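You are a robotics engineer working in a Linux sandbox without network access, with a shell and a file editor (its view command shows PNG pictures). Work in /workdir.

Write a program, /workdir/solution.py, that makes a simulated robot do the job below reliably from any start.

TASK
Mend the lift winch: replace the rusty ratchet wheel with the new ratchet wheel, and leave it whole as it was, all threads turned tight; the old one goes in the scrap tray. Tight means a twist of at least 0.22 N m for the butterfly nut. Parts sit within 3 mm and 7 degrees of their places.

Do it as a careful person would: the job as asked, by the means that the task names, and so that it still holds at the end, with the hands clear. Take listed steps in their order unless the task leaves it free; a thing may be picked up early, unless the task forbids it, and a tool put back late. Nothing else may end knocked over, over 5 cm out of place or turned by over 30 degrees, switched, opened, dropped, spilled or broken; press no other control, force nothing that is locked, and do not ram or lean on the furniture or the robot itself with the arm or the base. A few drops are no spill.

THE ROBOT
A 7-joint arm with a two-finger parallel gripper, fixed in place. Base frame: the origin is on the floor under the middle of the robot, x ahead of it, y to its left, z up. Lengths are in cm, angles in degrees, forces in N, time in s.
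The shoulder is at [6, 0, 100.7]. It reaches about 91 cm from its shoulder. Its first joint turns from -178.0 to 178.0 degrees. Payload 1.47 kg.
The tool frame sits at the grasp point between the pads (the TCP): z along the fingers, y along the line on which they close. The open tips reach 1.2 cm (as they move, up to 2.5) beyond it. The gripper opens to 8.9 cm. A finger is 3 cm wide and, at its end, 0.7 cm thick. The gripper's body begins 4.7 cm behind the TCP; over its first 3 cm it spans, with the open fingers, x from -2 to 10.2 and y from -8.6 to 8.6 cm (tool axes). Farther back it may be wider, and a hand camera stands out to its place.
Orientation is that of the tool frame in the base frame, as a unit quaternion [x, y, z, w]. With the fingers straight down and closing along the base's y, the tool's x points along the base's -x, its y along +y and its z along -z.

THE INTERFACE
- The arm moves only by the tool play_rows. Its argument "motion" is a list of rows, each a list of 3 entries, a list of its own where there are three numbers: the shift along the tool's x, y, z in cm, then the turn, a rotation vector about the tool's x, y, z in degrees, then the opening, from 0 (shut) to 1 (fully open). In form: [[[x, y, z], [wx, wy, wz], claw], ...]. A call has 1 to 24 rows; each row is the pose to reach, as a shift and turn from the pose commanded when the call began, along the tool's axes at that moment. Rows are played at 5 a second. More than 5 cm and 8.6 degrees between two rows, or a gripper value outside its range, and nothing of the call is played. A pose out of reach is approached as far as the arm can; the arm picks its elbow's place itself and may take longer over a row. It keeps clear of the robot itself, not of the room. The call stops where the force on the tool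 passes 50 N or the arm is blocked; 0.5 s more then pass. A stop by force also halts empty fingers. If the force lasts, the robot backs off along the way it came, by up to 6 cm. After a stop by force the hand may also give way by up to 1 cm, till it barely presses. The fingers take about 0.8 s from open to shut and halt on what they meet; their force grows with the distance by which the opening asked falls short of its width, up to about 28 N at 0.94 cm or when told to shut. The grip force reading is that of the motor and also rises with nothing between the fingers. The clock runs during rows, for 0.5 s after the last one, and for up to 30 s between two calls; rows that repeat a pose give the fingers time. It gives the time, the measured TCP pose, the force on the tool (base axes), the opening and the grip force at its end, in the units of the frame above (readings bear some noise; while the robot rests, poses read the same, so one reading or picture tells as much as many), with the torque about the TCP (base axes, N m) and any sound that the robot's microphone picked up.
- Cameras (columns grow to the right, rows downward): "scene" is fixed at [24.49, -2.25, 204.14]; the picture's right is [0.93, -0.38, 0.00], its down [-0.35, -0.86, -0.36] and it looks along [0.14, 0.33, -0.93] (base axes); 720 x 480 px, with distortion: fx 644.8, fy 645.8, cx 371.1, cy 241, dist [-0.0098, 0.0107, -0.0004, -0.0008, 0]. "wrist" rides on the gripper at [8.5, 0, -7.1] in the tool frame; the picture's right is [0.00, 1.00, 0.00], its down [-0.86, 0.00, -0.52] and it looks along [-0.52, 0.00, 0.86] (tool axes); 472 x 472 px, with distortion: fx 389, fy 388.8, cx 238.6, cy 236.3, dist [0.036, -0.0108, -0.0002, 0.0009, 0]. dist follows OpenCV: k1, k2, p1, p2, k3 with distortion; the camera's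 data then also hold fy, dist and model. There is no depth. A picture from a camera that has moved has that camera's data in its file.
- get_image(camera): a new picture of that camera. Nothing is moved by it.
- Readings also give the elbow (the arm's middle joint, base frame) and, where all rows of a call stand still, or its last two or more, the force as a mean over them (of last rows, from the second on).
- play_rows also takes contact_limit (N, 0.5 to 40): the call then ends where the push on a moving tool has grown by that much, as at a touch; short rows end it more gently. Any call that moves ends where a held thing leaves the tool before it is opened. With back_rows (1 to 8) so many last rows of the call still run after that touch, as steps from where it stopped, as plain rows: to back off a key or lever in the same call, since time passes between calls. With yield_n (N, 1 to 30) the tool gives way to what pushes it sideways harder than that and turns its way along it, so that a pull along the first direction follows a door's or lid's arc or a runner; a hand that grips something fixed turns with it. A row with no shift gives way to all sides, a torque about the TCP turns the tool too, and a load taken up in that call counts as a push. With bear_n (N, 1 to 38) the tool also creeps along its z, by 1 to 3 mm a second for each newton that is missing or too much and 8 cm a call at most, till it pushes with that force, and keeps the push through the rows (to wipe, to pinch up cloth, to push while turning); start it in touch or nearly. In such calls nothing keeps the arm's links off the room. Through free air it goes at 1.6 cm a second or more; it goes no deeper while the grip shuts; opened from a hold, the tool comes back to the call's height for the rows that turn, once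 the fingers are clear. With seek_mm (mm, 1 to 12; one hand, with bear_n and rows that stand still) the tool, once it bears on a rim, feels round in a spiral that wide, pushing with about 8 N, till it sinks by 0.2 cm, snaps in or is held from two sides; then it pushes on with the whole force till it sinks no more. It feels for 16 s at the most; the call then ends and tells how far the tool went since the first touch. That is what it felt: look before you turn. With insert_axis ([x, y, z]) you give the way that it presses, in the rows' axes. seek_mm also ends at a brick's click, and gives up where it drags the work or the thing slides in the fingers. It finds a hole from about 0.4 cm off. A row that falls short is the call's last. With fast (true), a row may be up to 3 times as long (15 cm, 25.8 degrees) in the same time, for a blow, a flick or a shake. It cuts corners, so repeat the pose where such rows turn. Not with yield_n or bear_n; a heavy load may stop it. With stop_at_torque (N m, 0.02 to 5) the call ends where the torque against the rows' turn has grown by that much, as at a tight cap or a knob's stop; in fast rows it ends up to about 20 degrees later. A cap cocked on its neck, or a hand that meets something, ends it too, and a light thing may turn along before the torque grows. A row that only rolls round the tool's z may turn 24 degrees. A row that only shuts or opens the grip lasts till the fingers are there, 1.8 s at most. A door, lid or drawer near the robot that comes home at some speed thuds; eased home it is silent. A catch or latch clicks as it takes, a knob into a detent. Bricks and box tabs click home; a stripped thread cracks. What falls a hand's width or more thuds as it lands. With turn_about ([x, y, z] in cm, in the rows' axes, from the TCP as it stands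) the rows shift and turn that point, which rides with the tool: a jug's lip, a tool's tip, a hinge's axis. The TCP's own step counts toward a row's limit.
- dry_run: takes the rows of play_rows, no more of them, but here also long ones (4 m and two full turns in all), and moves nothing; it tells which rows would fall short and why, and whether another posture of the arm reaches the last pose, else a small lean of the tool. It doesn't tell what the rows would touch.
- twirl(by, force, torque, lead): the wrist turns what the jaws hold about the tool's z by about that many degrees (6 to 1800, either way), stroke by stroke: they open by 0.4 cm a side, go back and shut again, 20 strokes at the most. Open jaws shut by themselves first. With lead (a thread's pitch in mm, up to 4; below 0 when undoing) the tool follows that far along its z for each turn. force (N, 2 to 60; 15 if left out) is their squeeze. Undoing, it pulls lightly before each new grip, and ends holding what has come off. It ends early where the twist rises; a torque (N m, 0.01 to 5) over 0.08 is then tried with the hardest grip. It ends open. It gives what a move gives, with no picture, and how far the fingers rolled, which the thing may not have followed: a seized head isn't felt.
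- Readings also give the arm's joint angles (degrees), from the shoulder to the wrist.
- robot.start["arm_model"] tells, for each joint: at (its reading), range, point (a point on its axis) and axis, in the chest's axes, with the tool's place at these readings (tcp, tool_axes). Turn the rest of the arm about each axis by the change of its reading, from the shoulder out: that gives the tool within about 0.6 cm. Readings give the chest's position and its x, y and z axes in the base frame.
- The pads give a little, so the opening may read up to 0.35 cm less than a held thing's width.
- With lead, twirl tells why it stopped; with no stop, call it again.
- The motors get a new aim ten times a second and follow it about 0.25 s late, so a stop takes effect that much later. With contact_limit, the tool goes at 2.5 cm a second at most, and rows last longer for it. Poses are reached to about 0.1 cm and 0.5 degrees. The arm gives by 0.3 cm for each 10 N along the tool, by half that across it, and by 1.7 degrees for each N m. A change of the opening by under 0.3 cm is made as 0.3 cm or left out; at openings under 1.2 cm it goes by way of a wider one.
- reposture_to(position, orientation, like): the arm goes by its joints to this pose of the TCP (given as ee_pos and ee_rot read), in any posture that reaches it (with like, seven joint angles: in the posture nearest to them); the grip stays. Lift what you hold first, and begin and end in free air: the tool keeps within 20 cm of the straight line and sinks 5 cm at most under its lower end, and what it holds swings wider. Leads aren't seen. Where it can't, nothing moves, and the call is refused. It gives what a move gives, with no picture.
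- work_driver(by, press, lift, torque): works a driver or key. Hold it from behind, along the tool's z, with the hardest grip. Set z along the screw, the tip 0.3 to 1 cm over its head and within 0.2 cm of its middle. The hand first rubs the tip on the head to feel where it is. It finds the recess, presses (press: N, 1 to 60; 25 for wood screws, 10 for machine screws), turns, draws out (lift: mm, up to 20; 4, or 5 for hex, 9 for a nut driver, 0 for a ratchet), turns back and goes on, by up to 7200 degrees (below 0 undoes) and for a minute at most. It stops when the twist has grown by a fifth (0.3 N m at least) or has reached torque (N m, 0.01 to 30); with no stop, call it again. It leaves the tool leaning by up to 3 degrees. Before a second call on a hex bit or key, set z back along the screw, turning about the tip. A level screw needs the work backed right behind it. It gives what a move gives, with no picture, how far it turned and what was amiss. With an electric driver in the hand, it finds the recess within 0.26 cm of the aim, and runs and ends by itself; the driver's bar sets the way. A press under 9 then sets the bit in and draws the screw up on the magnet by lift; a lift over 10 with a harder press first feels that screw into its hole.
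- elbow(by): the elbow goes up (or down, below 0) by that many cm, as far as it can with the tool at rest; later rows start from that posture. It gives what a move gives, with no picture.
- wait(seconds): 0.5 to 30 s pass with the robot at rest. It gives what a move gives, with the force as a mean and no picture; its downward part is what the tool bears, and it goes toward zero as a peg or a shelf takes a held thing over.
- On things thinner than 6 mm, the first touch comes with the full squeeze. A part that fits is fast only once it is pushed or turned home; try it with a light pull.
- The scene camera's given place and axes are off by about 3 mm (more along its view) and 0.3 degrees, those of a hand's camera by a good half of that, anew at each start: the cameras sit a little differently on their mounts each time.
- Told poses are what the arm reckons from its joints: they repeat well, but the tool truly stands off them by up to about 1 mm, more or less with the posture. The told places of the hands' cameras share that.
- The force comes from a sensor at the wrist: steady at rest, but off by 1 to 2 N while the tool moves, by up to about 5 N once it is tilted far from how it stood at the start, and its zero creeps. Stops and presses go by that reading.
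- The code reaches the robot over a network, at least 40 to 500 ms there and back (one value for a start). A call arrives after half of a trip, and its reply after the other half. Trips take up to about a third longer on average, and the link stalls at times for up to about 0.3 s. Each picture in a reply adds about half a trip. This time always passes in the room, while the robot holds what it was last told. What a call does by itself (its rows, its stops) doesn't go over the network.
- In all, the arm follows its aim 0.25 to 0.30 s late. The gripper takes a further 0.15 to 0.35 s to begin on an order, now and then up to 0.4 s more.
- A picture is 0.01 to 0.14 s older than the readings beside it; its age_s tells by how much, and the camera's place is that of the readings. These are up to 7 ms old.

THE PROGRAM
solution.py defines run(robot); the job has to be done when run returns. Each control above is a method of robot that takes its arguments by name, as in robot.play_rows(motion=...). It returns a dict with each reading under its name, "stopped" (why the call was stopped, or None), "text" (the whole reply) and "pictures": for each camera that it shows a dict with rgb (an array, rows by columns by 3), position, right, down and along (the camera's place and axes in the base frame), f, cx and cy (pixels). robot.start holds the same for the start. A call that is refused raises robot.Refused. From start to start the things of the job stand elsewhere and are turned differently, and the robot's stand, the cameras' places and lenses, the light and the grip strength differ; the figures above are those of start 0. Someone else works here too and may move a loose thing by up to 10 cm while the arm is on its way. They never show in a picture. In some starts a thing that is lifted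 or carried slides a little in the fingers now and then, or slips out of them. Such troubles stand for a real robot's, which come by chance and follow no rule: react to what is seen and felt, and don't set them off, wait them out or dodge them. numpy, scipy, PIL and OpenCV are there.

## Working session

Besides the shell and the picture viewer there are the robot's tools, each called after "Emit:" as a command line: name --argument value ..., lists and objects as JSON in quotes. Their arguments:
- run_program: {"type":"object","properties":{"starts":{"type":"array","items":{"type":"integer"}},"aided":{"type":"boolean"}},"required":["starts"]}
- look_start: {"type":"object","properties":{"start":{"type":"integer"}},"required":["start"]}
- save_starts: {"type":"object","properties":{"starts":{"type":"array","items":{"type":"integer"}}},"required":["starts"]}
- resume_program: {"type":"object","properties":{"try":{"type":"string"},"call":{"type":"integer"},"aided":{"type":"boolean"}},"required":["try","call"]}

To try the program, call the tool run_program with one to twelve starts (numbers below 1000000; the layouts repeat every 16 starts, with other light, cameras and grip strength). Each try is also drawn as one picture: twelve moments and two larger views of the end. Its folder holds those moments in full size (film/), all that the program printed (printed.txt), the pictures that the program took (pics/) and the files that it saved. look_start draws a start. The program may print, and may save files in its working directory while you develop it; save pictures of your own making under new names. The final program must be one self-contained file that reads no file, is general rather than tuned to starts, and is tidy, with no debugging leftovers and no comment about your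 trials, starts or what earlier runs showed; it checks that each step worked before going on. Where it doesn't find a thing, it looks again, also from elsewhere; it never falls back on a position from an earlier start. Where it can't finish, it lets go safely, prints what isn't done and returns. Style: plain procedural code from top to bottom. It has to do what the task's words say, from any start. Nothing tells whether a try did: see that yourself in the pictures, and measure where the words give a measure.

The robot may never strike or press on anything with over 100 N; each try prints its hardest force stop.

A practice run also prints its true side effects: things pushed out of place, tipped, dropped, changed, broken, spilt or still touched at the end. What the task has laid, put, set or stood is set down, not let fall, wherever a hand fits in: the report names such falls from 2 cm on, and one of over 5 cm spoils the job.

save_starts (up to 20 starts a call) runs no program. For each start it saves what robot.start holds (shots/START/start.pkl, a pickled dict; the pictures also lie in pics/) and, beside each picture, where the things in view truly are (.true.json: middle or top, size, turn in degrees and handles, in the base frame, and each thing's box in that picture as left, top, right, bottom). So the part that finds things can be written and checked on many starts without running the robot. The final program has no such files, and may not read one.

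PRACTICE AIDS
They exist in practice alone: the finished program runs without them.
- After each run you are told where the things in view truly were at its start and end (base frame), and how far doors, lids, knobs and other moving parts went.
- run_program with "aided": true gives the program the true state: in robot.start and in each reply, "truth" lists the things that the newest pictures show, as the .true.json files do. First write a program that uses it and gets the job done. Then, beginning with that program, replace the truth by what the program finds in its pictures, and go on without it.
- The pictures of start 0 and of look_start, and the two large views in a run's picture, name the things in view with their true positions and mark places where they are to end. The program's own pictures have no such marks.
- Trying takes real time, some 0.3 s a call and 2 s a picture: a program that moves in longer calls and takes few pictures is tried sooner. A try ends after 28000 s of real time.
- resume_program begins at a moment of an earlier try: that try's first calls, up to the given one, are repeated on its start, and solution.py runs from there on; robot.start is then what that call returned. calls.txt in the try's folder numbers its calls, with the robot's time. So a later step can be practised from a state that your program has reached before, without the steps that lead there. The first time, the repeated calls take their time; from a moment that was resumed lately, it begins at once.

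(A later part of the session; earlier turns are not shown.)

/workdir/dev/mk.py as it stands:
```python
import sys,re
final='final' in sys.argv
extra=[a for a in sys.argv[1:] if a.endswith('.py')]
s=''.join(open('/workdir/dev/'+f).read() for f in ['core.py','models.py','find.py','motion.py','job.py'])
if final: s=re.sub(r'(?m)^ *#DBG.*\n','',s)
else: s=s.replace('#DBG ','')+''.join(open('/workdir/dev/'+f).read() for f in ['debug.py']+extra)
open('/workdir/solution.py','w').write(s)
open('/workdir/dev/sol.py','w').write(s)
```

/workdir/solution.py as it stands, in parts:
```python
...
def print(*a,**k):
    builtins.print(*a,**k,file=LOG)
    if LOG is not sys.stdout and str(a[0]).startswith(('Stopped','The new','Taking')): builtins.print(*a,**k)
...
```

```bash
cd /workdir/dev && sed -n 290,625p job.py
```

```text
    refuted, plain = np.zeros((2, len(places)), bool)
    for view in views:
        eye, pixels = view['camera'][:3, 3], project(view, places)
        seen = in_frame(view, pixels) & ~hidden(places, eye, solids + view['screen'])
        refuted |= seen & (cv2.dilate(view['colours'][colour], np.ones((7, 7)))[indices(view, pixels)] == 0)
        plain |= seen & (shows(view, colour, places) > 0) & ~hidden(2 * places - eye, eye, alike, -0.3)
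    refuted |= inside(places, solids, -0.3)
    rolls = [spin(90 * X), spin(-90 * X), spin(180 * X), loose.upright[:3, :3]]
    turns = np.vstack([rolls * 100, Rotation.random(400, random_state=0).as_matrix()])
    starts = [scattered(loose, places[some & ~refuted], turns, 16000) for some in (plain, ~plain)]
    starts.append(np.array(guesses * 10))
    return max((vetted(job, loose, search(views, loose, frames, FREE, things)) for frames in starts), key=merit_of)


def close_look(job, loose, views=()):
    """Goes over a loose thing and measures it there: as standing on the table or, with earlier views,
    as lying any way. Tells whether it's there."""
    for _ in range(4):
        choose_grip(job, loose)
        if loose.grip is None:
            return bool(views)
        before = loose.frame
        hover = pose(6 * loose.grip.back) @ before @ loose.grip.tool
        travel(job, in_reach(hover), job.opening if job.load else loose.grip.width + ROOM)
        view, things = look(job), known(job, loose)
        if views:
            views = [*views, view]
            found = search(views, loose, np.array([before] * 30), FREE, things)
        else:
            found = search([view], loose, np.array([before] * 30), FLAT, things)
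            if merit_of(found) < 0.75:
                found = max(found, find_upright(job, view, loose), key=merit_of)
        frame, merit = found
        #DBG print('close', loose.name, len(views), show(frame), round(merit, 2), truth_of(job, loose))
        if merit < (0.52 if views else 0.62):
            return False
        twins = [frame @ pose(yaw=turn) for turn in range(0, 360, loose.period)]
        loose.frame = min(twins, key=lambda twin: apart(twin, before)[1])
        shift, angle = apart(loose.frame, before)
        if shift < 1.5 and angle < 10:
            return True
    return False


def standing(job, thing, frame):
    """The pose in which a thing stands upright on the table, placed and turned like a frame."""
    place = [*at(frame, thing.middle)[:2], job.winch[2, 3]]
    return pose(place) @ resting(thing, pose(yaw=yaw_of(frame)) @ thing.upright)


def lookout(job, x, y, heading):
    """A pose from which the camera sees a place on the table, kept clear of the card."""
    stands = [in_reach(job.winch @ pose([x, y - step, 0], heading) @ hand([3, 0, 22])) for step in range(0, 40, 2)]
    return next(stand for stand in stands if clearance(obstacles(job), stand, hand_boxes(WIDEST)) > 2.5)


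def confirm(job, loose, frame, views=()):
    """Takes a close look at a thing that seems to have a pose, and forgets the pose if it isn't there."""
    loose.frame = frame
    if views:
        shift, angle = apart(frame, standing(job, loose, frame))
        if shift < 0.25 and angle < 4 and confirm(job, loose, standing(job, loose, frame)):
            return True
        loose.frame = frame
    if close_look(job, loose, views):
        loose.fallen = bool(views)
        return True
    lose(loose)
    return False


def hunt(job, loose):
    """Finds a thing: where it was, or else from round that place and then from all over the bench.
    It is taken to stand upright; if it has fallen or isn't found so, it is measured from several sides."""
    if not loose.fallen and loose.frame is not None and confirm(job, loose, loose.frame):
        return
    lose(loose)
    here = at(inv(job.winch), loose.last_seen)[:2]
    elsewhere = [(-9, 0), (8, 0), (-27, 0), (24, 0), (-15, 18), (-33, 18), (-45, 3), (33, 6)]
    for x, y in [here] + sorted(elsewhere, key=lambda place: np.linalg.norm(place - here)):
        views, guesses = [], []
        for heading in sorted((0, 90, 180), reverse=abs(wrap(yaw_of(inv(job.winch) @ job.aim))) > 90):
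            travel(job, lookout(job, x, y, heading), job.opening if job.load else WIDEST)
            views.append(look(job))
            frame, merit = find_upright(job, views[-1], loose)
            #DBG print('hunt', loose.name, show(frame), round(merit, 2), truth_of(job, loose))
            if merit > 0.62 and not loose.fallen and confirm(job, loose, frame):
                return
            guesses += [frame] * (merit > 0.3)
        frame, merit = find_askew(job, views, loose, guesses)
        #DBG print('askew', loose.name, show(frame), round(merit, 2), truth_of(job, loose))
        if merit > 0.52 and confirm(job, loose, frame, views):
            return
    raise Trouble(f"the {loose.name} can't be found")


def note_seat(job, part):
    """Counts a part that has turned up on its seat as mounted."""
    off = inv(job.winch @ part.seat) @ part.frame
    turn = yaw_of(off) - (0 if part.threaded else wrap(yaw_of(off), part.period))
    seated = job.winch @ part.seat @ pose(np.clip(off[2, 3], 0, THREAD * part.threaded) * Z, turn)
    shift, angle = apart(seated, part.frame)
    if shift < 0.35 and angle < 8:
        part.frame, part.mounted = seated, True


# ---------------------------------------------------------------- taking and laying down

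def centred(part, held):
    """A part's pose in the hand, with what the pads fix put right: its middle and, if it's flat, its turn."""
    off = held @ part.grip.tool
    turn, pitch, _ = Rotation.from_matrix(off[:3, :3]).as_euler('ZYX', degrees=True)
    return pose(off[:3, 3] * [1, 0, 1]) @ pose(pitch=pitch) @ pose(yaw=turn if part.round else 0) @ inv(part.grip.tool)


def close_on(job, part):
    """Lowers the open hand round a part, shuts it and checks that it has the part's width."""
    goal, opening = part.frame @ part.grip.tool, part.grip.width + ROOM
    if part.mounted:
        travel(job, raised(goal, 3.5), opening)
    glide(job, way(job, job.aim, pose((2.2 if part.grip.plain else 5.5) * part.grip.back) @ goal, 2.5))
    blocked = creep(job, goal, 4, 0.4) and job.aim[2, 3] > goal[2, 3] + 0.25
    held = inv(tool_now(job)) @ part.frame
    job.free_force = np.array(job.reading['wrist_force'])
    slack = 0.25 if part.grip.plain else 0.55 * part.grip.width
    if blocked or abs(set_opening(job, 0) - part.grip.width) > slack:
        #DBG print('no grip', part.name, blocked, brief(job))
        set_opening(job, opening)
        creep(job, pose(5.5 * part.grip.back) @ goal, 12, 0.5)
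        job.misses.append(goal)
        lose(part, fallen=True)
        raise Lost(f'the fingers missed the {part.name}')
    job.load, part.held, part.grip.width = part, centred(part, held), job.reading['opening']


def side_push(job):
    """What pushes the hand sideways."""
    return (rest(job)[0] - job.free_force) * [1, 1, 0]


def lift(job, part, far):
    """Draws the gripped part clear, without forcing it."""
    goal = pose(far * part.grip.back) @ job.aim
    for _ in range(8):
        goal = pose(0.015 * side_push(job)) @ goal
        #DBG print('draw', part.name, brief(job))
        if not creep(job, goal, 9, 0.45):
            part.mounted = False
            return
    raise Lost(f"the {let_go(job).name} is stuck")


def measure_load(job, view):
    """Measures how the part sits in the fingers: it may have slid or tipped. Tells whether it shows clearly.
    A nut held by both wings is all but hidden, and is left to the touch."""
    part, tool = job.load, tool_now(job)
    if part.threaded and part.grip.plain:
        return True
    local = seen_from(view, tool)
    held, edges = fit([local], part.shape, part.held, [0.3, 0.3, 0, 0, 0, 2], (4, 2.5, 1.5))
    for pitch, aside in ((0, 0), (-8, 0), (8, 0), (0, -0.6), (0, 0.6), (-18, 0), (18, 0), (-32, 0), (32, 0)):
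        for slide in (0, 0.3, 0.6, 0.9):
            guess = pose(aside * X - slide * tool[2, :3]) @ pose(2 * Z, pitch=pitch) @ pose(-2 * Z) @ part.held
            other, other_edges = fit([local], part.shape, guess, [0.3, 0.3, 0.3, 0, 5, 2])
            if other_edges > edges + 0.08:
                held, edges = other, other_edges
        if edges > 0.5:
            break
    #DBG print('held', part.name, 'was', show(part.held), 'now', show(held), round(edges, 2), truth_of(job, part))
    if edges > 0.35:
        part.held = centred(part, held)
    return edges > 0.35


def bench_room(job, part):
    """For each cell of the map: how far the table is bare round it, and how far it is from the card and the edge."""
    bare = job.table | cells_under(job, at(part.frame, part.body)) * (part is not job.load) & ~job.behind
    for other in others(job, part):
        bare &= ~cells_under(job, at(other.frame, other.body))
    bare[[0, -1]] = bare[:, [0, -1]] = False
    return [CELL * cv2.distanceTransform(mask.astype(np.uint8), cv2.DIST_L2, 5)
            for mask in (bare, filled(bare) & ~job.behind)]


def push_free(job, part):
    """Pushes a part that can't be gripped where it lies toward open table, with the shut fingers."""
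    room, inland = bench_room(job, part)
    points, body, boxes = obstacles(job, part), at(part.frame, part.body), hand_boxes(0.2)
    both, middle, pushes = np.vstack([points, body]), np.append(body.mean(axis=0)[:2], body[:, 2].min()), []
    for angle, turn, pitch in lattice(range(0, 360, 30), range(-120, 121, 30), (0, -30)):
        ahead, tool = spin(angle * Z) @ X, hand(middle, bearing(part.frame) + turn, pitch)
        tool = raised(tool, middle[2] + 0.4 - at(tool, hand_corners(0.2))[:, 2].min())
        cells = cells_of(job, body + 5 * ahead)
        cost = (0.3 * np.linalg.norm(middle + 5 * ahead - at(job.winch, [-14, 5, 0])) - 0.03 * pitch
                - 2 * min(room[cells].mean(), 4) - min(inland[cells].mean(), 8))
        line = [pose(far * ahead) @ tool for far in np.arange(-10, 4, 0.5)]
        gaps = np.array([clearance(body, step, boxes) for step in line])
        for k in np.flatnonzero((gaps[:-2] > 0.4) & (gaps[2:] == 0)):
            start, end = line[k], pose(6 * ahead) @ line[k]
            safe = inland[cells].min() > 2 or ahead @ job.winch[:3, 1] > -0.3
            if safe and max(overreach(raised(start, 6)), overreach(end)) < 0:
                pushes.append((cost + 0.3 * apart(start, tool)[0], start, end))
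    for _, start, end in sorted(pushes, key=lambda push: push[0]):
        if (all(clearance(both, raised(start, up), boxes) > 0.3 for up in range(0, 14, 2))
                and all(clearance(points, tool, boxes) > 0.3 for tool in way(job, start, end, 1))):
            #DBG print('push', part.name, show(inv(job.winch) @ start), show(inv(job.winch) @ end))
            travel(job, raised(start, 6), 0)
            if not creep(job, start, 4, 0.5):
                creep(job, end, 8, 0.5)
                creep(job, pose(0.2 * (start - end)[:3, 3]) @ raised(job.aim, 3), 8, 0.5)
            lose(part, fallen=True)
            raise Lost(f'the {part.name} had to be pushed free first')
    by_winch = nearest(middle, job.winch[None, :3, 3]) < 18
    raise (Hemmed if by_winch else Trouble)(f"the {part.name} lies where the fingers can't get at it")


def nearest(places, points):
    """For each place, how far it is from the nearest of the points, as seen from above."""
    return cKDTree(np.asarray(points)[:, :2]).query(places[..., :2])[0]


def toil_of(job, part, places, askew):
    """What speaks against taking the part in the hand to each place: a long way, a stretched or folded arm, lying
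    under the way of other parts, passing over a loose nut and, if it will lie askew, little room to lean the hand."""
    start, points = at(job.aim @ part.held, part.body.mean(axis=0)), obstacles(job)
    toil = nearest(places, [start]) + 0.8 * np.maximum(np.abs(nearest(places, [SHOULDER]) - 52) - 10, 0)
    lane = [[-5, 8, 0]] + [[-10, 7, 0], [-15, 7, 0], [2, 7, 0]] * part.threaded
    toil += (2 + part.threaded) * np.maximum(8 - nearest(places, at(job.winch, lane)), 0)
    nuts = [other.frame[:3, 3] for other in others(job, part) if other.threaded and not other.mounted]
    if nuts:
        ways = start + np.linspace(0.3, 1, 8)[:, None, None] * (places - start)
        toil += 2 * np.maximum(3 + 0.6 * part.size - nearest(ways, nuts).min(axis=0), 0)
    if askew:
        toil += 3 * np.maximum(14 - nearest(places, points[points[:, 2] > job.winch[2, 3] + 3.5]), 0)
    return toil


def free_spot(job, part):
    """A near place where a part can lie with room round it: in easy reach, well off the card and the table's edge."""
    room, inland = bench_room(job, part)
    places = at(job.winch, CELLS[(room > 1.5).ravel()][::2])
    tilt, gap, cost = best_tilt(part, part.held, part.grip.width)
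    toil = toil_of(job, part, places, cost > 38)
    if lean_of(tilt) > 150:
        headings = yaw_of(job.aim) + np.array([0, 90, -90, 180])
    else:
        headings = bearing(job.aim) + np.array([90, -90, 120, -120])
    spots = []
    for rank, heading in enumerate(headings):
        lying = raised(resting(part, pose(yaw=heading) @ tilt @ part.held), gap)
        cells = cells_of(job, at(lying, part.body[::6]) + places[:, None])
        margin, safety = room[cells].min(axis=1), inland[cells].min(axis=1)
        worth = 5 * np.minimum(margin, 3.3) + 1.5 * np.minimum(margin, 5) + 3.5 * np.minimum(safety, 9)
        spots += [(toil[k] + 4 * rank - worth[k], pose(places[k]) @ lying) for k in np.flatnonzero(margin > 0.7)]
    spots.sort(key=lambda spot: spot[0])
    points, boxes = obstacles(job), hand_boxes(part.grip.width + ROOM)
    for least in (1.8, 0.6):
        for _, spot in spots:
            tool, again = spot @ inv(part.held), hand(at(spot, part.grips[0][:3, 3]))
            if (max(overreach(raised(tool, 6)), overreach(raised(again, 6)) + 1) < 0
                    and abs(wrist_turn(tool)) < 150 and clearance(points, tool, boxes) > least):
                return spot
    raise Trouble(f'there is no room to lay the {part.name} down')


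def still_free(job, view, part, spot):
    """Tells whether the table is bare round a spot, as far as the view shows it, and corrects the map."""
    index = np.flatnonzero(grown(cells_under(job, at(spot, part.body)), 1.5) & job.table)
    cells = at(job.winch, CELLS[index])
    low, high = load_box(part)
    cover = moved(solid(oblong(low[0], high[0], low[1], high[1]), low[2], high[2]), tool_now(job))['solids']
    cover += solids_of(known(job, part))
    pixels = project(view, cells)
    above_fingers = pixels[:, 1] < view['centre'][1] + 25
    seen = in_frame(view, pixels) & above_fingers & ~hidden(cells, view['camera'][:3, 3], cover)
    taken = seen & (shows(view, 'table', cells) + shows(view, 'shade', cells) == 0)
    #DBG print('still free', seen.sum(), taken.sum())
    if taken.sum() * CELL ** 2 < 3:
        return True
    job.table.flat[index[taken]] = False
    return False


def lay_down(job, spot, slack=1.2):
    """Lowers the part in the hand onto a spot and lets go; tells whether it came to rest there."""
    part = job.load
    goal = spot @ inv(part.held)
    glide(job, way(job, job.aim, raised(goal, slack + 1.8), 3))
    touched = creep(job, raised(goal, 0.4 - slack), 3.5, 0.3)
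    #DBG print('lay', part.name, touched, job.aim[2, 3] - goal[2, 3], truth_of(job, part))
    if not touched or job.aim[2, 3] > goal[2, 3] + slack:
        glide(job, way(job, job.aim, raised(goal, 6), 3))
        return False
    job.load, part.frame, part.fallen, part.dropped = None, spot, False, False
    set_opening(job, part.grip.width + ROOM)
    return True


def park(job, part):
    """Stands the part in the hand on a free spot of the table."""
    doubtful = False
    for _ in range(6):
        spot = free_spot(job, part)
        travel(job, raised(spot @ inv(part.held), 6))
        view = look(job)
        doubtful |= not measure_load(job, view)
        if still_free(job, view, part, spot):
            if lay_down(job, spot, 4.2 if doubtful else 1.2):
                part.frame = standing(job, part, spot)
                part.fallen = doubtful or lean_of(spot @ inv(part.upright)) > 35
                return
            job.table &= ~cells_under(job, at(spot, part.body))
            doubtful = True
    raise Trouble(f"the {part.name} can't be laid down")


def in_tray(job, part):
    if job.tray.frame is None:
        return False
    return np.all(np.abs(at(inv(job.tray.frame) @ part.frame, part.body).mean(axis=0)) < [5.5, 4, 3])


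def scrap(job, part):
    """Lays the part in the hand into the tray, and checks that it lies there."""
    tray, tilt = job.tray, pose(yaw=-yaw_of(job.aim)) @ job.aim
    for _ in range(3):
        hunt(job, tray)
        spot = pose(at(tray.frame, 0.4 * Z)) @ resting(part, pose(yaw=yaw_of(job.aim)) @ tilt @ part.held)
        if lay_down(job, in_reach(spot @ inv(part.held)) @ part.held):
            hunt(job, tray)
            #DBG print('scrapped', in_tray(job, part), shows(job.view, 'rust', at(part.frame, part.spots[0][1])).mean())
            if not in_tray(job, part) or shows(job.view, 'rust', at(part.frame, part.spots[0][1])).mean() < 0.3:
                lose(part, fallen=True)
                raise Lost(f"the {part.name} isn't in the tray")
            return
    raise Trouble(f"the {part.name} can't be laid in the tray")
```

```bash
cd /workdir/dev && cat motion.py
```

```text
# ---------------------------------------------------------------- moving the hand
# The job holds the robot, its last reading, the pose and opening last asked for (aim, opening),
# the part in the hand (load) and all that has been found so far.

WIDEST = 8.88
ROOM = 1.6  # how much wider than a part the fingers open
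SHOULDER = np.array([6.0, 0.0, 100.7])


class Trouble(Exception):
    """A step can't be finished."""


class Hemmed(Trouble):
    """A part lies where the fingers can't get at it."""


class Lost(Exception):
    """A part isn't where it should be, and has to be found and fetched anew."""


def bearing(frame):
    """The direction in which a pose lies from the shoulder."""
    return np.degrees(np.arctan2(frame[1, 3] - SHOULDER[1], frame[0, 3] - SHOULDER[0]))


def wrist_turn(tool):
    """How far the hand is turned from facing away from the shoulder."""
    return wrap(yaw_of(tool) - bearing(tool))


def overreach(tool):
    """How far the wrist would lie beyond what the arm reaches with ease."""
    wrist = at(inv(tool), SHOULDER) + 24.7 * Z
    return np.hypot(wrist[2], np.linalg.norm(wrist[:2]) - 7.6) - 64.2


def in_reach(tool):
    """The pose, drawn toward the shoulder as far as is needed to reach it."""
    return pose(-1.15 * max(overreach(tool), 0) * spin(bearing(tool) * Z) @ X) @ tool


def tool_now(job):
    tool = pose(job.reading['ee_pos'])
    tool[:3, :3] = Rotation.from_quat(job.reading['ee_rot']).as_matrix()
    return tool


def way(job, start, goal, step=4.5):
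    """Poses from start to goal. The wrist goes round the way that keeps it off its limits."""
    a, b = (np.append(f[:3, 3], Rotation.from_matrix(f[:3, :3]).as_euler('ZYX', degrees=True)) for f in (start, goal))
    change = np.append(b[:3] - a[:3], wrap(b[3:] - a[3:]))
    if abs(change[3]) > 20:
        unwound = bearing(start) - job.reading['joint angles'][6]
        change[3] = bearing(goal) + wrap(b[3] - bearing(goal)) - unwound - wrap(a[3] - unwound)
    n = int(np.ceil(max(np.linalg.norm(change[:3]) / step, np.abs(change[3:]).sum() / 8, 1e-6)))
    return [pose(v[:3], *v[3:]) for v in np.linspace(a, a + change, n + 1)[1:]]


def playable(job, rows):
    """The rows, with steps put in where one lies too far from the one before."""
    out, last = [], job.aim
    for goal, opening in rows:
        shift, angle = apart(last, goal)
        rolls = shift < 1e-6 and np.allclose(last[:3, 2], goal[:3, 2])
        count = int(np.ceil(max(shift / 4.9, angle / (23.95 if rolls else 8.5), 1)))
        turn = Rotation.from_matrix(goal[:3, :3] @ last[:3, :3].T).as_rotvec(degrees=True)
        step = np.append((goal - last)[:3, 3], turn)
        out += [(nudged(last, step * k / count), opening) for k in range(1, count + 1)]
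        last = goal
    return out


def play(job, rows, **options):
    """Plays rows of (tool pose, opening) and tells whether they were stopped."""
    stopped = False
    while rows and not stopped:
        rows = playable(job, rows)
        batch, rows, motion = rows[:24], rows[24:], []
        for goal, opening in batch:
            step = inv(job.aim) @ goal
            motion.append([step[:3, 3].round(4).tolist(),
                           Rotation.from_matrix(step[:3, :3]).as_rotvec(degrees=True).round(4).tolist(),
                           float(np.clip(opening / WIDEST, 0, 1))])
        job.reading = job.robot.play_rows(motion=motion, **options)
        job.aim, job.opening = batch[-1]
        stopped = bool(job.reading['stopped'])
        if stopped or apart(job.aim, tool_now(job))[0] > 0.6 or 'out of reach' in job.reading['text']:
            job.aim = tool_now(job)
        #DBG log_play(job, motion, options)
        if job.load and has_slipped(job):
            raise Lost(f'the {let_go(job).name} slipped out of the fingers')
    return stopped


def has_slipped(job):
    least = job.load.grip.width * (0.85 if job.load.grip.plain else 0.7) - 0.05
    return job.reading['opening'] < least or 'left the tool' in str(job.reading['stopped'])


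def let_go(job):
    """Opens the fingers and gives up the part in them as fallen."""
    part, job.load = job.load, None
    part.frame, part.dropped = job.aim @ part.held, True
    lose(part, fallen=True)
    set_opening(job, part.grip.width + ROOM)
    return part


def lose(thing, fallen=False):
    """Forgets where a thing is, and notes where to start looking for it. A fallen one may lie any way up."""
    if thing.frame is not None:
        thing.last_seen = at(thing.frame, thing.middle)
    thing.frame, thing.mounted, thing.fallen = None, False, fallen or thing.fallen


def rest(job):
    """Stands still for a moment; gives the force and the torque."""
    play(job, [(job.aim, job.opening)] * 3)
    return np.array(job.reading['wrist_force']), np.array(job.reading['torque'])


def set_opening(job, opening):
    play(job, [(job.aim, opening)])
    return job.reading['opening']


def glide(job, poses, opening=None):
    """Moves through free air, and keeps the aim in step with where the arm arrives."""
    if play(job, [(tool, job.opening if opening is None else opening) for tool in poses]):
        rest(job)
        raise Trouble('the arm was stopped on its way')
    job.aim = pose(0.3 * (tool_now(job) - job.aim)[:3, 3]) @ job.aim


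def creep(job, goal, limit, step=0.25):
    """Moves slowly in a straight line and tells whether a touch of limit N stopped it."""
    start = job.aim
    stopped = play(job, [(tool, job.opening) for tool in way(job, start, goal, step)], contact_limit=limit)
    if stopped:
        line = (goal - start)[:3, 3]
        on_line = pose(line * (line @ (job.aim - goal)[:3, 3]) / max(line @ line, 1e-9)) @ goal
        if apart(on_line, job.aim)[0] < 0.6:
            job.aim = on_line
    return stopped


def raise_elbow(job):
    """Brings the elbow back up; turns of the wrist let it wander."""
    job.reading = job.robot.elbow(by=15)
    job.aim = pose(0.5 * (tool_now(job) - job.aim)[:3, 3]) @ job.aim


def ease_arm(job):
    """Takes the empty hand up and the arm back to its plain posture, if it has wandered from that."""
    angles = job.reading['joint angles']
    if abs(angles[2]) > 35 or abs(angles[4]) > 60 or angles[5] < 10:
        up = raised(job.aim, max(job.winch[2, 3] + 24 - job.aim[2, 3], 0))
        glide(job, way(job, job.aim, in_reach(up)))
        turn = np.clip(-wrist_turn(up), -120, 120)
        goal = in_reach(hand(up[:3, 3], bearing(up) - turn))
        glide(job, way(job, job.aim, goal))
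        try:
            job.reading = job.robot.reposture_to(position=goal[:3, 3].tolist(),
                                                 orientation=Rotation.from_matrix(goal[:3, :3]).as_quat().tolist(),
                                                 like=[bearing(goal), 20, 0, 100, 0, 60, turn])
            job.aim = tool_now(job)
        except job.robot.Refused:
            #DBG traceback.print_exc(file=LOG)
            raise_elbow(job)
        #DBG print('eased', angles, brief(job))


def hand_boxes(opening, gap=0.0):
    """The hand as boxes in the tool frame, (lowest corner, highest corner), with a gap left between the fingers."""
    half, tip = opening / 2, tip_depth(opening)
    layers = ((1.6, 0.9, tip), (1.7, 1.5, tip - 1.5), (2, 2.8, tip - 3.4), (2.2, 4.3, tip - 4.9))
    jaws = [([-x, y0, -12], [x, y1, z])
            for x, out, z in layers for y0, y1 in ((gap / 2, half + out), (-half - out, -gap / 2))]
    palm, camera = ([-2.2, -half, -12], [2.2, half, -4.6]), ([0, -2.6, -30], [10.8, 2.6, -4.6])
    return jaws + [palm, camera, ([-7.5, -6, -40], [5, 6, -7.7])]


@cache
def hand_corners(opening):
    return np.vstack([lattice(*zip(low, high)) for low, high in hand_boxes(opening, opening)])


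def load_box(part):
    points = at(part.held, part.body)
    return points.min(axis=0) - 0.3, points.max(axis=0) + [0.3, 0.3, 1.0]


def others(job, but=None):
    """The things whose places are known, but for one and for what the hand holds."""
    return [thing for thing in job.things if thing.frame is not None and thing is not but and thing is not job.load]


def obstacles(job, but=None):
    return np.vstack([job.card, at(job.winch, job.base['points']), *(at(t.frame, t.body) for t in others(job, but))])


def clearance(points, tool, boxes):
    """How far the nearest of the points lies from boxes that ride with the tool."""
    local = at(inv(tool), points)
    return min(np.linalg.norm(local - np.clip(local, low, high), axis=1).min() for low, high in boxes)


def travel(job, goal, opening=None):
    """Takes the hand up, across and down to the goal, high enough to clear all that is known."""
    if abs(job.reading['joint angles'][2]) > 30:
        raise_elbow(job)
    opening = job.opening if opening is None else opening
    boxes = hand_boxes(max(opening, job.reading['opening'])) + ([load_box(job.load)] if job.load else [])
    points = obstacles(job)
    for height in job.winch[2, 3] + np.arange(10, 36):
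        start, end = (in_reach(raised(tool, max(height - tool[2, 3], 0))) for tool in (job.aim, goal))
        if min(clearance(points, in_reach(tool), boxes) for tool in [start] + way(job, start, end, 1.5)) > 1.5:
            break
    step = 1.8 if job.load else 4.5
    if start[2, 3] > job.aim[2, 3] + 0.3:
        glide(job, way(job, job.aim, start, 0.8 * step))
    down = [end] + way(job, end, goal, 0.8 * step) if end[2, 3] > goal[2, 3] + 0.3 else way(job, end, goal)
    glide(job, [in_reach(tool) for tool in way(job, job.aim, end, step)] + down, opening)


def back_door(job, tool):
    """The pose behind the winch by which the part in the hand goes to or from a pose over its seat.
    That keeps the part away from the table's edge."""
    points, boxes = obstacles(job), hand_boxes(job.reading['opening']) + [load_box(job.load)]
    for shift in ((-7, 8, 1), (-4, 9, 1), (0, 9.5, 1), (0, 5, 1)):
        door = in_reach(pose(job.winch[:3, :3] @ shift) @ tool)
        if all(clearance(points, step, boxes) > 0.5 for step in way(job, tool, door, 1.5)[3:] + [door]):
            return door
    return raised(tool, 0.5)


def handiest(job, tools, opening, but=None):
    """Which of the tool poses leaves the most room, within reach and with little turning or leaning."""
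    points, boxes = obstacles(job, but), hand_boxes(opening)

    def cost(tool):
        turn = wrist_turn(tool)
        return (-10 * min(clearance(points, tool, boxes), 2.5) + 40 * max(overreach(tool), 0)
                + 0.02 * abs(turn - wrist_turn(job.aim)) + 0.4 * max(abs(turn) - 140, 0)
                + 0.4 * (180 - lean_of(tool)))
    return int(np.argmin([cost(tool) for tool in tools]))
```

```bash
cd /workdir/dev && python3 mk.py final && cd .. && wc -l solution.py && grep -c 'DBG' solution.py; awk 'length>120' solution.py; grep -n 'truth\|open(\|pickle\|traceback\|random' solution.py; python3 -m pyflakes solution.py 2>/dev/null; python3 -c "import solution; print('ok')"; sed -n 1,300p solution.py
```

```text
1775 solution.py
0
522:    random = np.random.default_rng(0)
540:            steps = random.normal(0, spread, (len(frames), 16, 6)) * scale * np.linspace(0, 1, 16)[:, None]
576:    random = np.random.default_rng(0)
578:    frames[:, :3, :3] = spin(np.outer(random.uniform(0, 360, count), Z)) @ random.choice(turns, count)
579:    frames[:, :3, 3] = random.choice(places, count) - frames[:, :3, :3] @ thing.middle
1138:    turns = np.vstack([rolls * 100, Rotation.random(400, random_state=0).as_matrix()])
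ok
"""Mends the lift winch: takes it apart down to the rusty ratchet wheel, scraps that, fits the new
wheel and builds the winch up again. Lengths are in cm, angles in degrees, forces in N, twists in N m."""
from functools import cache
from types import SimpleNamespace

import cv2
import numpy as np
from scipy.spatial import cKDTree
from scipy.spatial.transform import Rotation

X, Y, Z = np.eye(3)


# ---------------------------------------------------------------- poses
# A pose is a 4 x 4 matrix.

def spin(vector):
    return Rotation.from_rotvec(np.asarray(vector, float), degrees=True).as_matrix()


def pose(place=(0, 0, 0), yaw=0.0, pitch=0.0, roll=0.0):
    out = np.eye(4)
    out[:3, :3] = spin(yaw * Z) @ spin(pitch * Y) @ spin(roll * X)
    out[:3, 3] = place
    return out


def hand(place, heading=0.0, pitch=0.0):
    """The tool pose with the fingers down and the camera's side toward the heading."""
    return pose(place, heading, pitch, 180)


def raised(frame, by):
    return pose(by * Z) @ frame


def inv(frame):
    return np.linalg.inv(frame)


def at(frame, points):
    return np.asarray(points, float) @ frame[:3, :3].T + frame[:3, 3]


def nudged(frame, step):
    """The pose shifted by step[:3] and turned about its own origin by step[3:] (outer axes)."""
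    out = frame.copy()
    out[:3, :3] = spin(step[3:]) @ frame[:3, :3]
    out[:3, 3] += step[:3]
    return out


def yaw_of(frame):
    return np.degrees(np.arctan2(frame[1, 0], frame[0, 0]))


def lean_of(frame):
    return np.degrees(np.arccos(np.clip(frame[2, 2], -1, 1)))


def apart(a, b):
    """The distance and the angle between two poses."""
    return np.linalg.norm(a[:3, 3] - b[:3, 3]), np.degrees(Rotation.from_matrix(a[:3, :3].T @ b[:3, :3]).magnitude())


def unit(vectors):
    return vectors / np.maximum(np.linalg.norm(vectors, axis=-1, keepdims=True), 1e-9)


def wrap(angle, period=360.0):
    return (angle + period / 2) % period - period / 2


# ---------------------------------------------------------------- shapes
# A shape has edge points with their directions, convex solids that hide things, and round posts
# whose outlines depend on the view.

def join(*shapes):
    return {'points': np.vstack([s['points'] for s in shapes]),
            'along': np.vstack([s['along'] for s in shapes]),
            'solids': [x for s in shapes for x in s['solids']],
            'posts': [x for s in shapes for x in s['posts']]}


def wire(corners, step=0.25, closed=True):
    corners = np.asarray(corners, float)
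    points, along = [np.zeros((0, 3))], [np.zeros((0, 3))]
    for a, b in zip(corners if closed else corners[:-1], np.roll(corners, -1, axis=0)):
        length = np.linalg.norm(b - a)
        n = max(1, round(length / step))
        points.append(a + np.outer((np.arange(n) + 0.5) / n, b - a))
        along.append(np.tile((b - a) / length, (n, 1)))
    return {'points': np.vstack(points), 'along': np.vstack(along), 'solids': [], 'posts': []}


def level(outline, z):
    return np.column_stack([outline, np.full(len(outline), z)])


def oblong(x0, x1, y0, y1):
    return np.array([[x0, y0], [x1, y0], [x1, y1], [x0, y1]], float)


def circle(x, y, radius, n=24):
    angle = (np.arange(n) + 0.5) * 2 * np.pi / n
    return np.column_stack([x + radius * np.cos(angle), y + radius * np.sin(angle)])


def solid(outline, z0, z1):
    """A convex upright prism (outline anticlockwise) that only hides; it adds no edges."""
    side = np.roll(outline, -1, axis=0) - outline
    normals = np.column_stack([side[:, 1], -side[:, 0]]) / np.linalg.norm(side, axis=1)[:, None]
    planes = np.vstack([np.column_stack([level(normals, 0), -np.sum(normals * outline, axis=1)]),
                        [0, 0, 1, -z1], [0, 0, -1, z0]])
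    return dict(wire([]), solids=[planes])


def prism(outline, z0, z1, step=0.25):
    return join(solid(outline, z0, z1), wire(level(outline, z1), step), wire(level(outline, z0), step))


def post(x, y, radius, z0, z1, n=24, foot=True):
    outline = circle(x, y, radius, n)
    rims = [wire(level(outline, z), 9) for z in ([z0, z1] if foot else [z1])]
    sides = dict(wire([]), posts=[(np.array([x, y, z0], float), np.array([x, y, z1], float), radius)])
    return join(solid(outline, z0, z1), sides, *rims)


def moved(shape, frame):
    return {'points': at(frame, shape['points']), 'along': shape['along'] @ frame[:3, :3].T,
            'solids': [planes @ inv(frame) for planes in shape['solids']],
            'posts': [(at(frame, a), at(frame, b), radius) for a, b, radius in shape['posts']]}


def hidden(points, eye, solids, skin=0.04):
    """For each point, whether one of the solids (less its skin) lies between it and the eye."""
    out = np.zeros(len(points), bool)
    for planes in solids:
        height = points @ planes[:, :3].T + planes[:, 3] + skin
        rate = (eye - points) @ planes[:, :3].T
        cross = -height / np.where(np.abs(rate) < 1e-9, 1e-9, rate)
        enter = np.where(rate <= -1e-9, cross, 0).max(axis=1)
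        leave = np.where(rate > -1e-9, cross, 1).min(axis=1)
        out |= np.maximum(enter, 0) < np.minimum(leave, 1)
    return out


def inside(points, solids, skin=0.04):
    return hidden(points, points + 0.01 * Z, solids, skin)


def visible_edges(shape, eye):
    """The shape's edge points that show from an eye, and their directions."""
    lines = [shape]
    for a, b, radius in shape['posts']:
        axis = unit(b - a)
        out = eye - a - axis * (axis @ (eye - a))
        near = radius / max(np.linalg.norm(out), 1e-9)
        for side in (-1, 1) if near < 0.5 else ():
            offset = radius * (near * unit(out) + side * np.sqrt(1 - near ** 2) * np.cross(axis, unit(out)))
            lines.append(wire([a + offset, b + offset], 0.2, closed=False))
    points, along = (np.vstack([line[key] for line in lines]) for key in ('points', 'along'))
    keep = (np.abs(np.sum(along * unit(eye - points), axis=1)) < 0.96) & ~hidden(points, eye, shape['solids'])
    return points[keep], along[keep]


def fingers(opening):
    """The gripper in the tool frame, a little oversize, as something that hides."""
    half, tip = opening / 2, tip_depth(opening)
    parts = []
    for side in (-1, 1):
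        for width, thick, z0, z1 in ((1.62, 0.85, tip - 2.0, tip + 0.12), (1.7, 1.5, tip - 4.2, tip - 1.55),
                                     (2.0, 2.6, tip - 9.0, tip - 3.5)):
            y0, y1 = sorted([side * (half - 0.1), side * (half + thick)])
            parts.append(solid(oblong(-width, width, y0, y1), z0, z1))
    return join(*parts)


def tip_depth(opening):
    """How far the finger tips reach beyond the TCP."""
    return float(np.interp(opening, [0, 0.8, 1.8, 2.7, 3.6, 4.4, 5.3, 7.1, 8.9],
                           [2.45, 2.5, 2.52, 2.51, 2.45, 2.38, 2.25, 1.85, 1.24]))


# ---------------------------------------------------------------- pictures

def make_view(picture, fix=np.eye(4), screen=()):
    camera = pose(picture['position'])
    axes = np.column_stack([picture['right'], picture['down'], picture['along']])
    camera[:3, :3] = Rotation.from_matrix(axes).as_matrix()
    rgb = np.asarray(picture['rgb'], np.float32)
    return {'told': camera, 'camera': camera @ fix, 'screen': list(screen),
            'focal': np.array([picture['f'], picture.get('fy', picture['f'])]),
            'centre': np.array([picture['cx'], picture['cy']]),
            'dist': np.array(picture.get('dist', np.zeros(5)), float),
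            'rgb': cv2.GaussianBlur(rgb, (0, 0), 0.8)}


def project(view, points, camera=None):
    local = at(inv(view['camera'] if camera is None else camera), points)
    depth = np.maximum(local[..., 2], 0.5)
    x, y = np.clip(local[..., 0] / depth, -1.5, 1.5), np.clip(local[..., 1] / depth, -1.5, 1.5)
    k1, k2, p1, p2, k3 = view['dist']
    r2 = x * x + y * y
    gain = 1 + r2 * (k1 + r2 * (k2 + r2 * k3))
    bent = np.stack([x * gain + 2 * p1 * x * y + p2 * (r2 + 2 * x * x),
                     y * gain + p1 * (r2 + 2 * y * y) + 2 * p2 * x * y], axis=-1)
    return bent * view['focal'] + view['centre']


def seen_from(view, frame):
    """The same view, told in the coordinates of another frame."""
    return dict(view, camera=inv(frame) @ view['camera'], screen=[planes @ frame for planes in view['screen']])


def in_frame(view, pixels, margin=3):
    rows, columns = view['rgb'].shape[:2]
    return np.all((pixels > margin) & (pixels < np.array([columns, rows]) - 1 - margin), axis=-1)


def sample(image, pixels):
    pixels = np.asarray(pixels, np.float32)
    return cv2.remap(image, pixels[..., 0], pixels[..., 1], cv2.INTER_LINEAR, borderMode=cv2.BORDER_REPLICATE)


def edges_in_view(view, shape, frame, cover=()):
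    """The shape's edge points that the view can show: own coordinates, pixels and pixel normals."""
    points, along = visible_edges(shape, at(inv(frame), view['camera'][:3, 3]))
    world = at(frame, points)
    pixels = project(view, world)
    tangent = project(view, at(frame, points + 0.05 * along)) - pixels
    keep = in_frame(view, pixels) & ~hidden(world, view['camera'][:3, 3], view['screen'] + list(cover))
    return points[keep], pixels[keep], unit(tangent[keep] @ [[0, 1], [-1, 0]])


def match_edges(view, pixels, normals, reach):
    """For each expected edge point: how far along its normal the picture's edge lies, and its strength."""
    offsets = np.arange(-reach - 1.5, reach + 1.51, 0.5)
    tangent = np.column_stack([normals[:, 1], -normals[:, 0]])
    profile = sum(sample(view['rgb'], pixels[:, None] + offsets[:, None] * normals[:, None] + k * tangent[:, None])
                  for k in (-1.2, 0, 1.2)) / 3
    slope = np.linalg.norm(profile[:, 2:] - profile[:, :-2], axis=2)
    slope /= 0.6 + profile.mean(axis=(1, 2))[:, None] / 250
    before, middle, after = slope[:, :-2], slope[:, 1:-1], slope[:, 2:]
    offsets = offsets[2:-2]
    worth = np.sqrt(middle) * ((middle >= before) & (middle > after)) * np.exp(-(offsets / reach) ** 2)
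    rows, best = np.arange(len(pixels)), worth.argmax(axis=1)
    a, b, c = before[rows, best], middle[rows, best], after[rows, best]
    shift = offsets[best] + 0.25 * np.clip((c - a) / np.maximum(2 * b - a - c, 1e-6), -1, 1)
    return shift, np.where(worth[rows, best] > 0, np.clip((b - 2.0) / 6.0, 0, 1), 0)


def fit(views, shape, frame, slack, reaches=(6, 4, 2.5, 1.5), cover=(), camera_slack=None):
    """Pulls a shape's pose onto the edges in the views.

    slack says how far each of the pose's six values may be off (0 holds it). With camera_slack the
    camera's place on its mount is fitted too, and the views are updated. Gives the pose and the share
    of the visible edge points that lie on an edge of the picture."""
    slack = np.concatenate([slack, np.zeros(6) if camera_slack is None else camera_slack]).astype(float)
    free = np.flatnonzero(slack)
    cameras = [view['camera'] for view in views]
    values = np.zeros(12)

    def misses(values, found):
        body, mount = nudged(frame, values[:6]), nudged(np.eye(4), values[6:])
        return np.concatenate([np.sum((project(views[k], at(body, points), cameras[k] @ mount) - goals) * normals, 1)
                               for k, points, goals, normals, _ in found])

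    for reach in reaches:
        found = []
        for k, view in enumerate(views):
            points, pixels, normals = edges_in_view(view, shape, nudged(frame, values[:6]), cover)
            if len(points) >= 8:
                shift, strength = match_edges(view, pixels, normals, reach)
                found.append((k, points, pixels + shift[:, None] * normals, normals, strength))
        if not found:
            return frame, 0.0
        strength = np.concatenate([f[4] for f in found])
        miss = misses(values, found)
        slopes = np.column_stack([(misses(values + 0.01 * np.eye(12)[i], found) - miss) / 0.01 for i in free])
        prior = np.diag((2.0 / slack[free]) ** 2)
        step = np.zeros(len(free))
        for width in np.geomspace(reach, max(0.2 * reach, 0.4), 8):
            weight = strength / (1 + ((miss + slopes @ step) / width) ** 2) ** 2
            step = -np.linalg.solve(slopes.T @ (weight[:, None] * slopes) + prior,
                                    slopes.T @ (weight * miss) + prior @ values[free])
        values[free] += step
        for view, camera in zip(views, cameras):
            view['camera'] = camera @ nudged(np.eye(4), values[6:])
    return nudged(frame, values[:6]), float(np.mean(strength * (np.abs(misses(values, found)) < 1.0)))


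# ---------------------------------------------------------------- the winch and its parts
# The winch's frame lies on the table under the spindle, with x toward the guard's stud.
# A part's frame lies at the bottom of its bore (for the guard: under its large hole).

DIRECTIONS = np.array([spin(137.5 * k * Z) @ [np.sqrt(1 - z * z), 0, z]
                       for k, z in enumerate(np.linspace(-0.99, 0.99, 80))])
```

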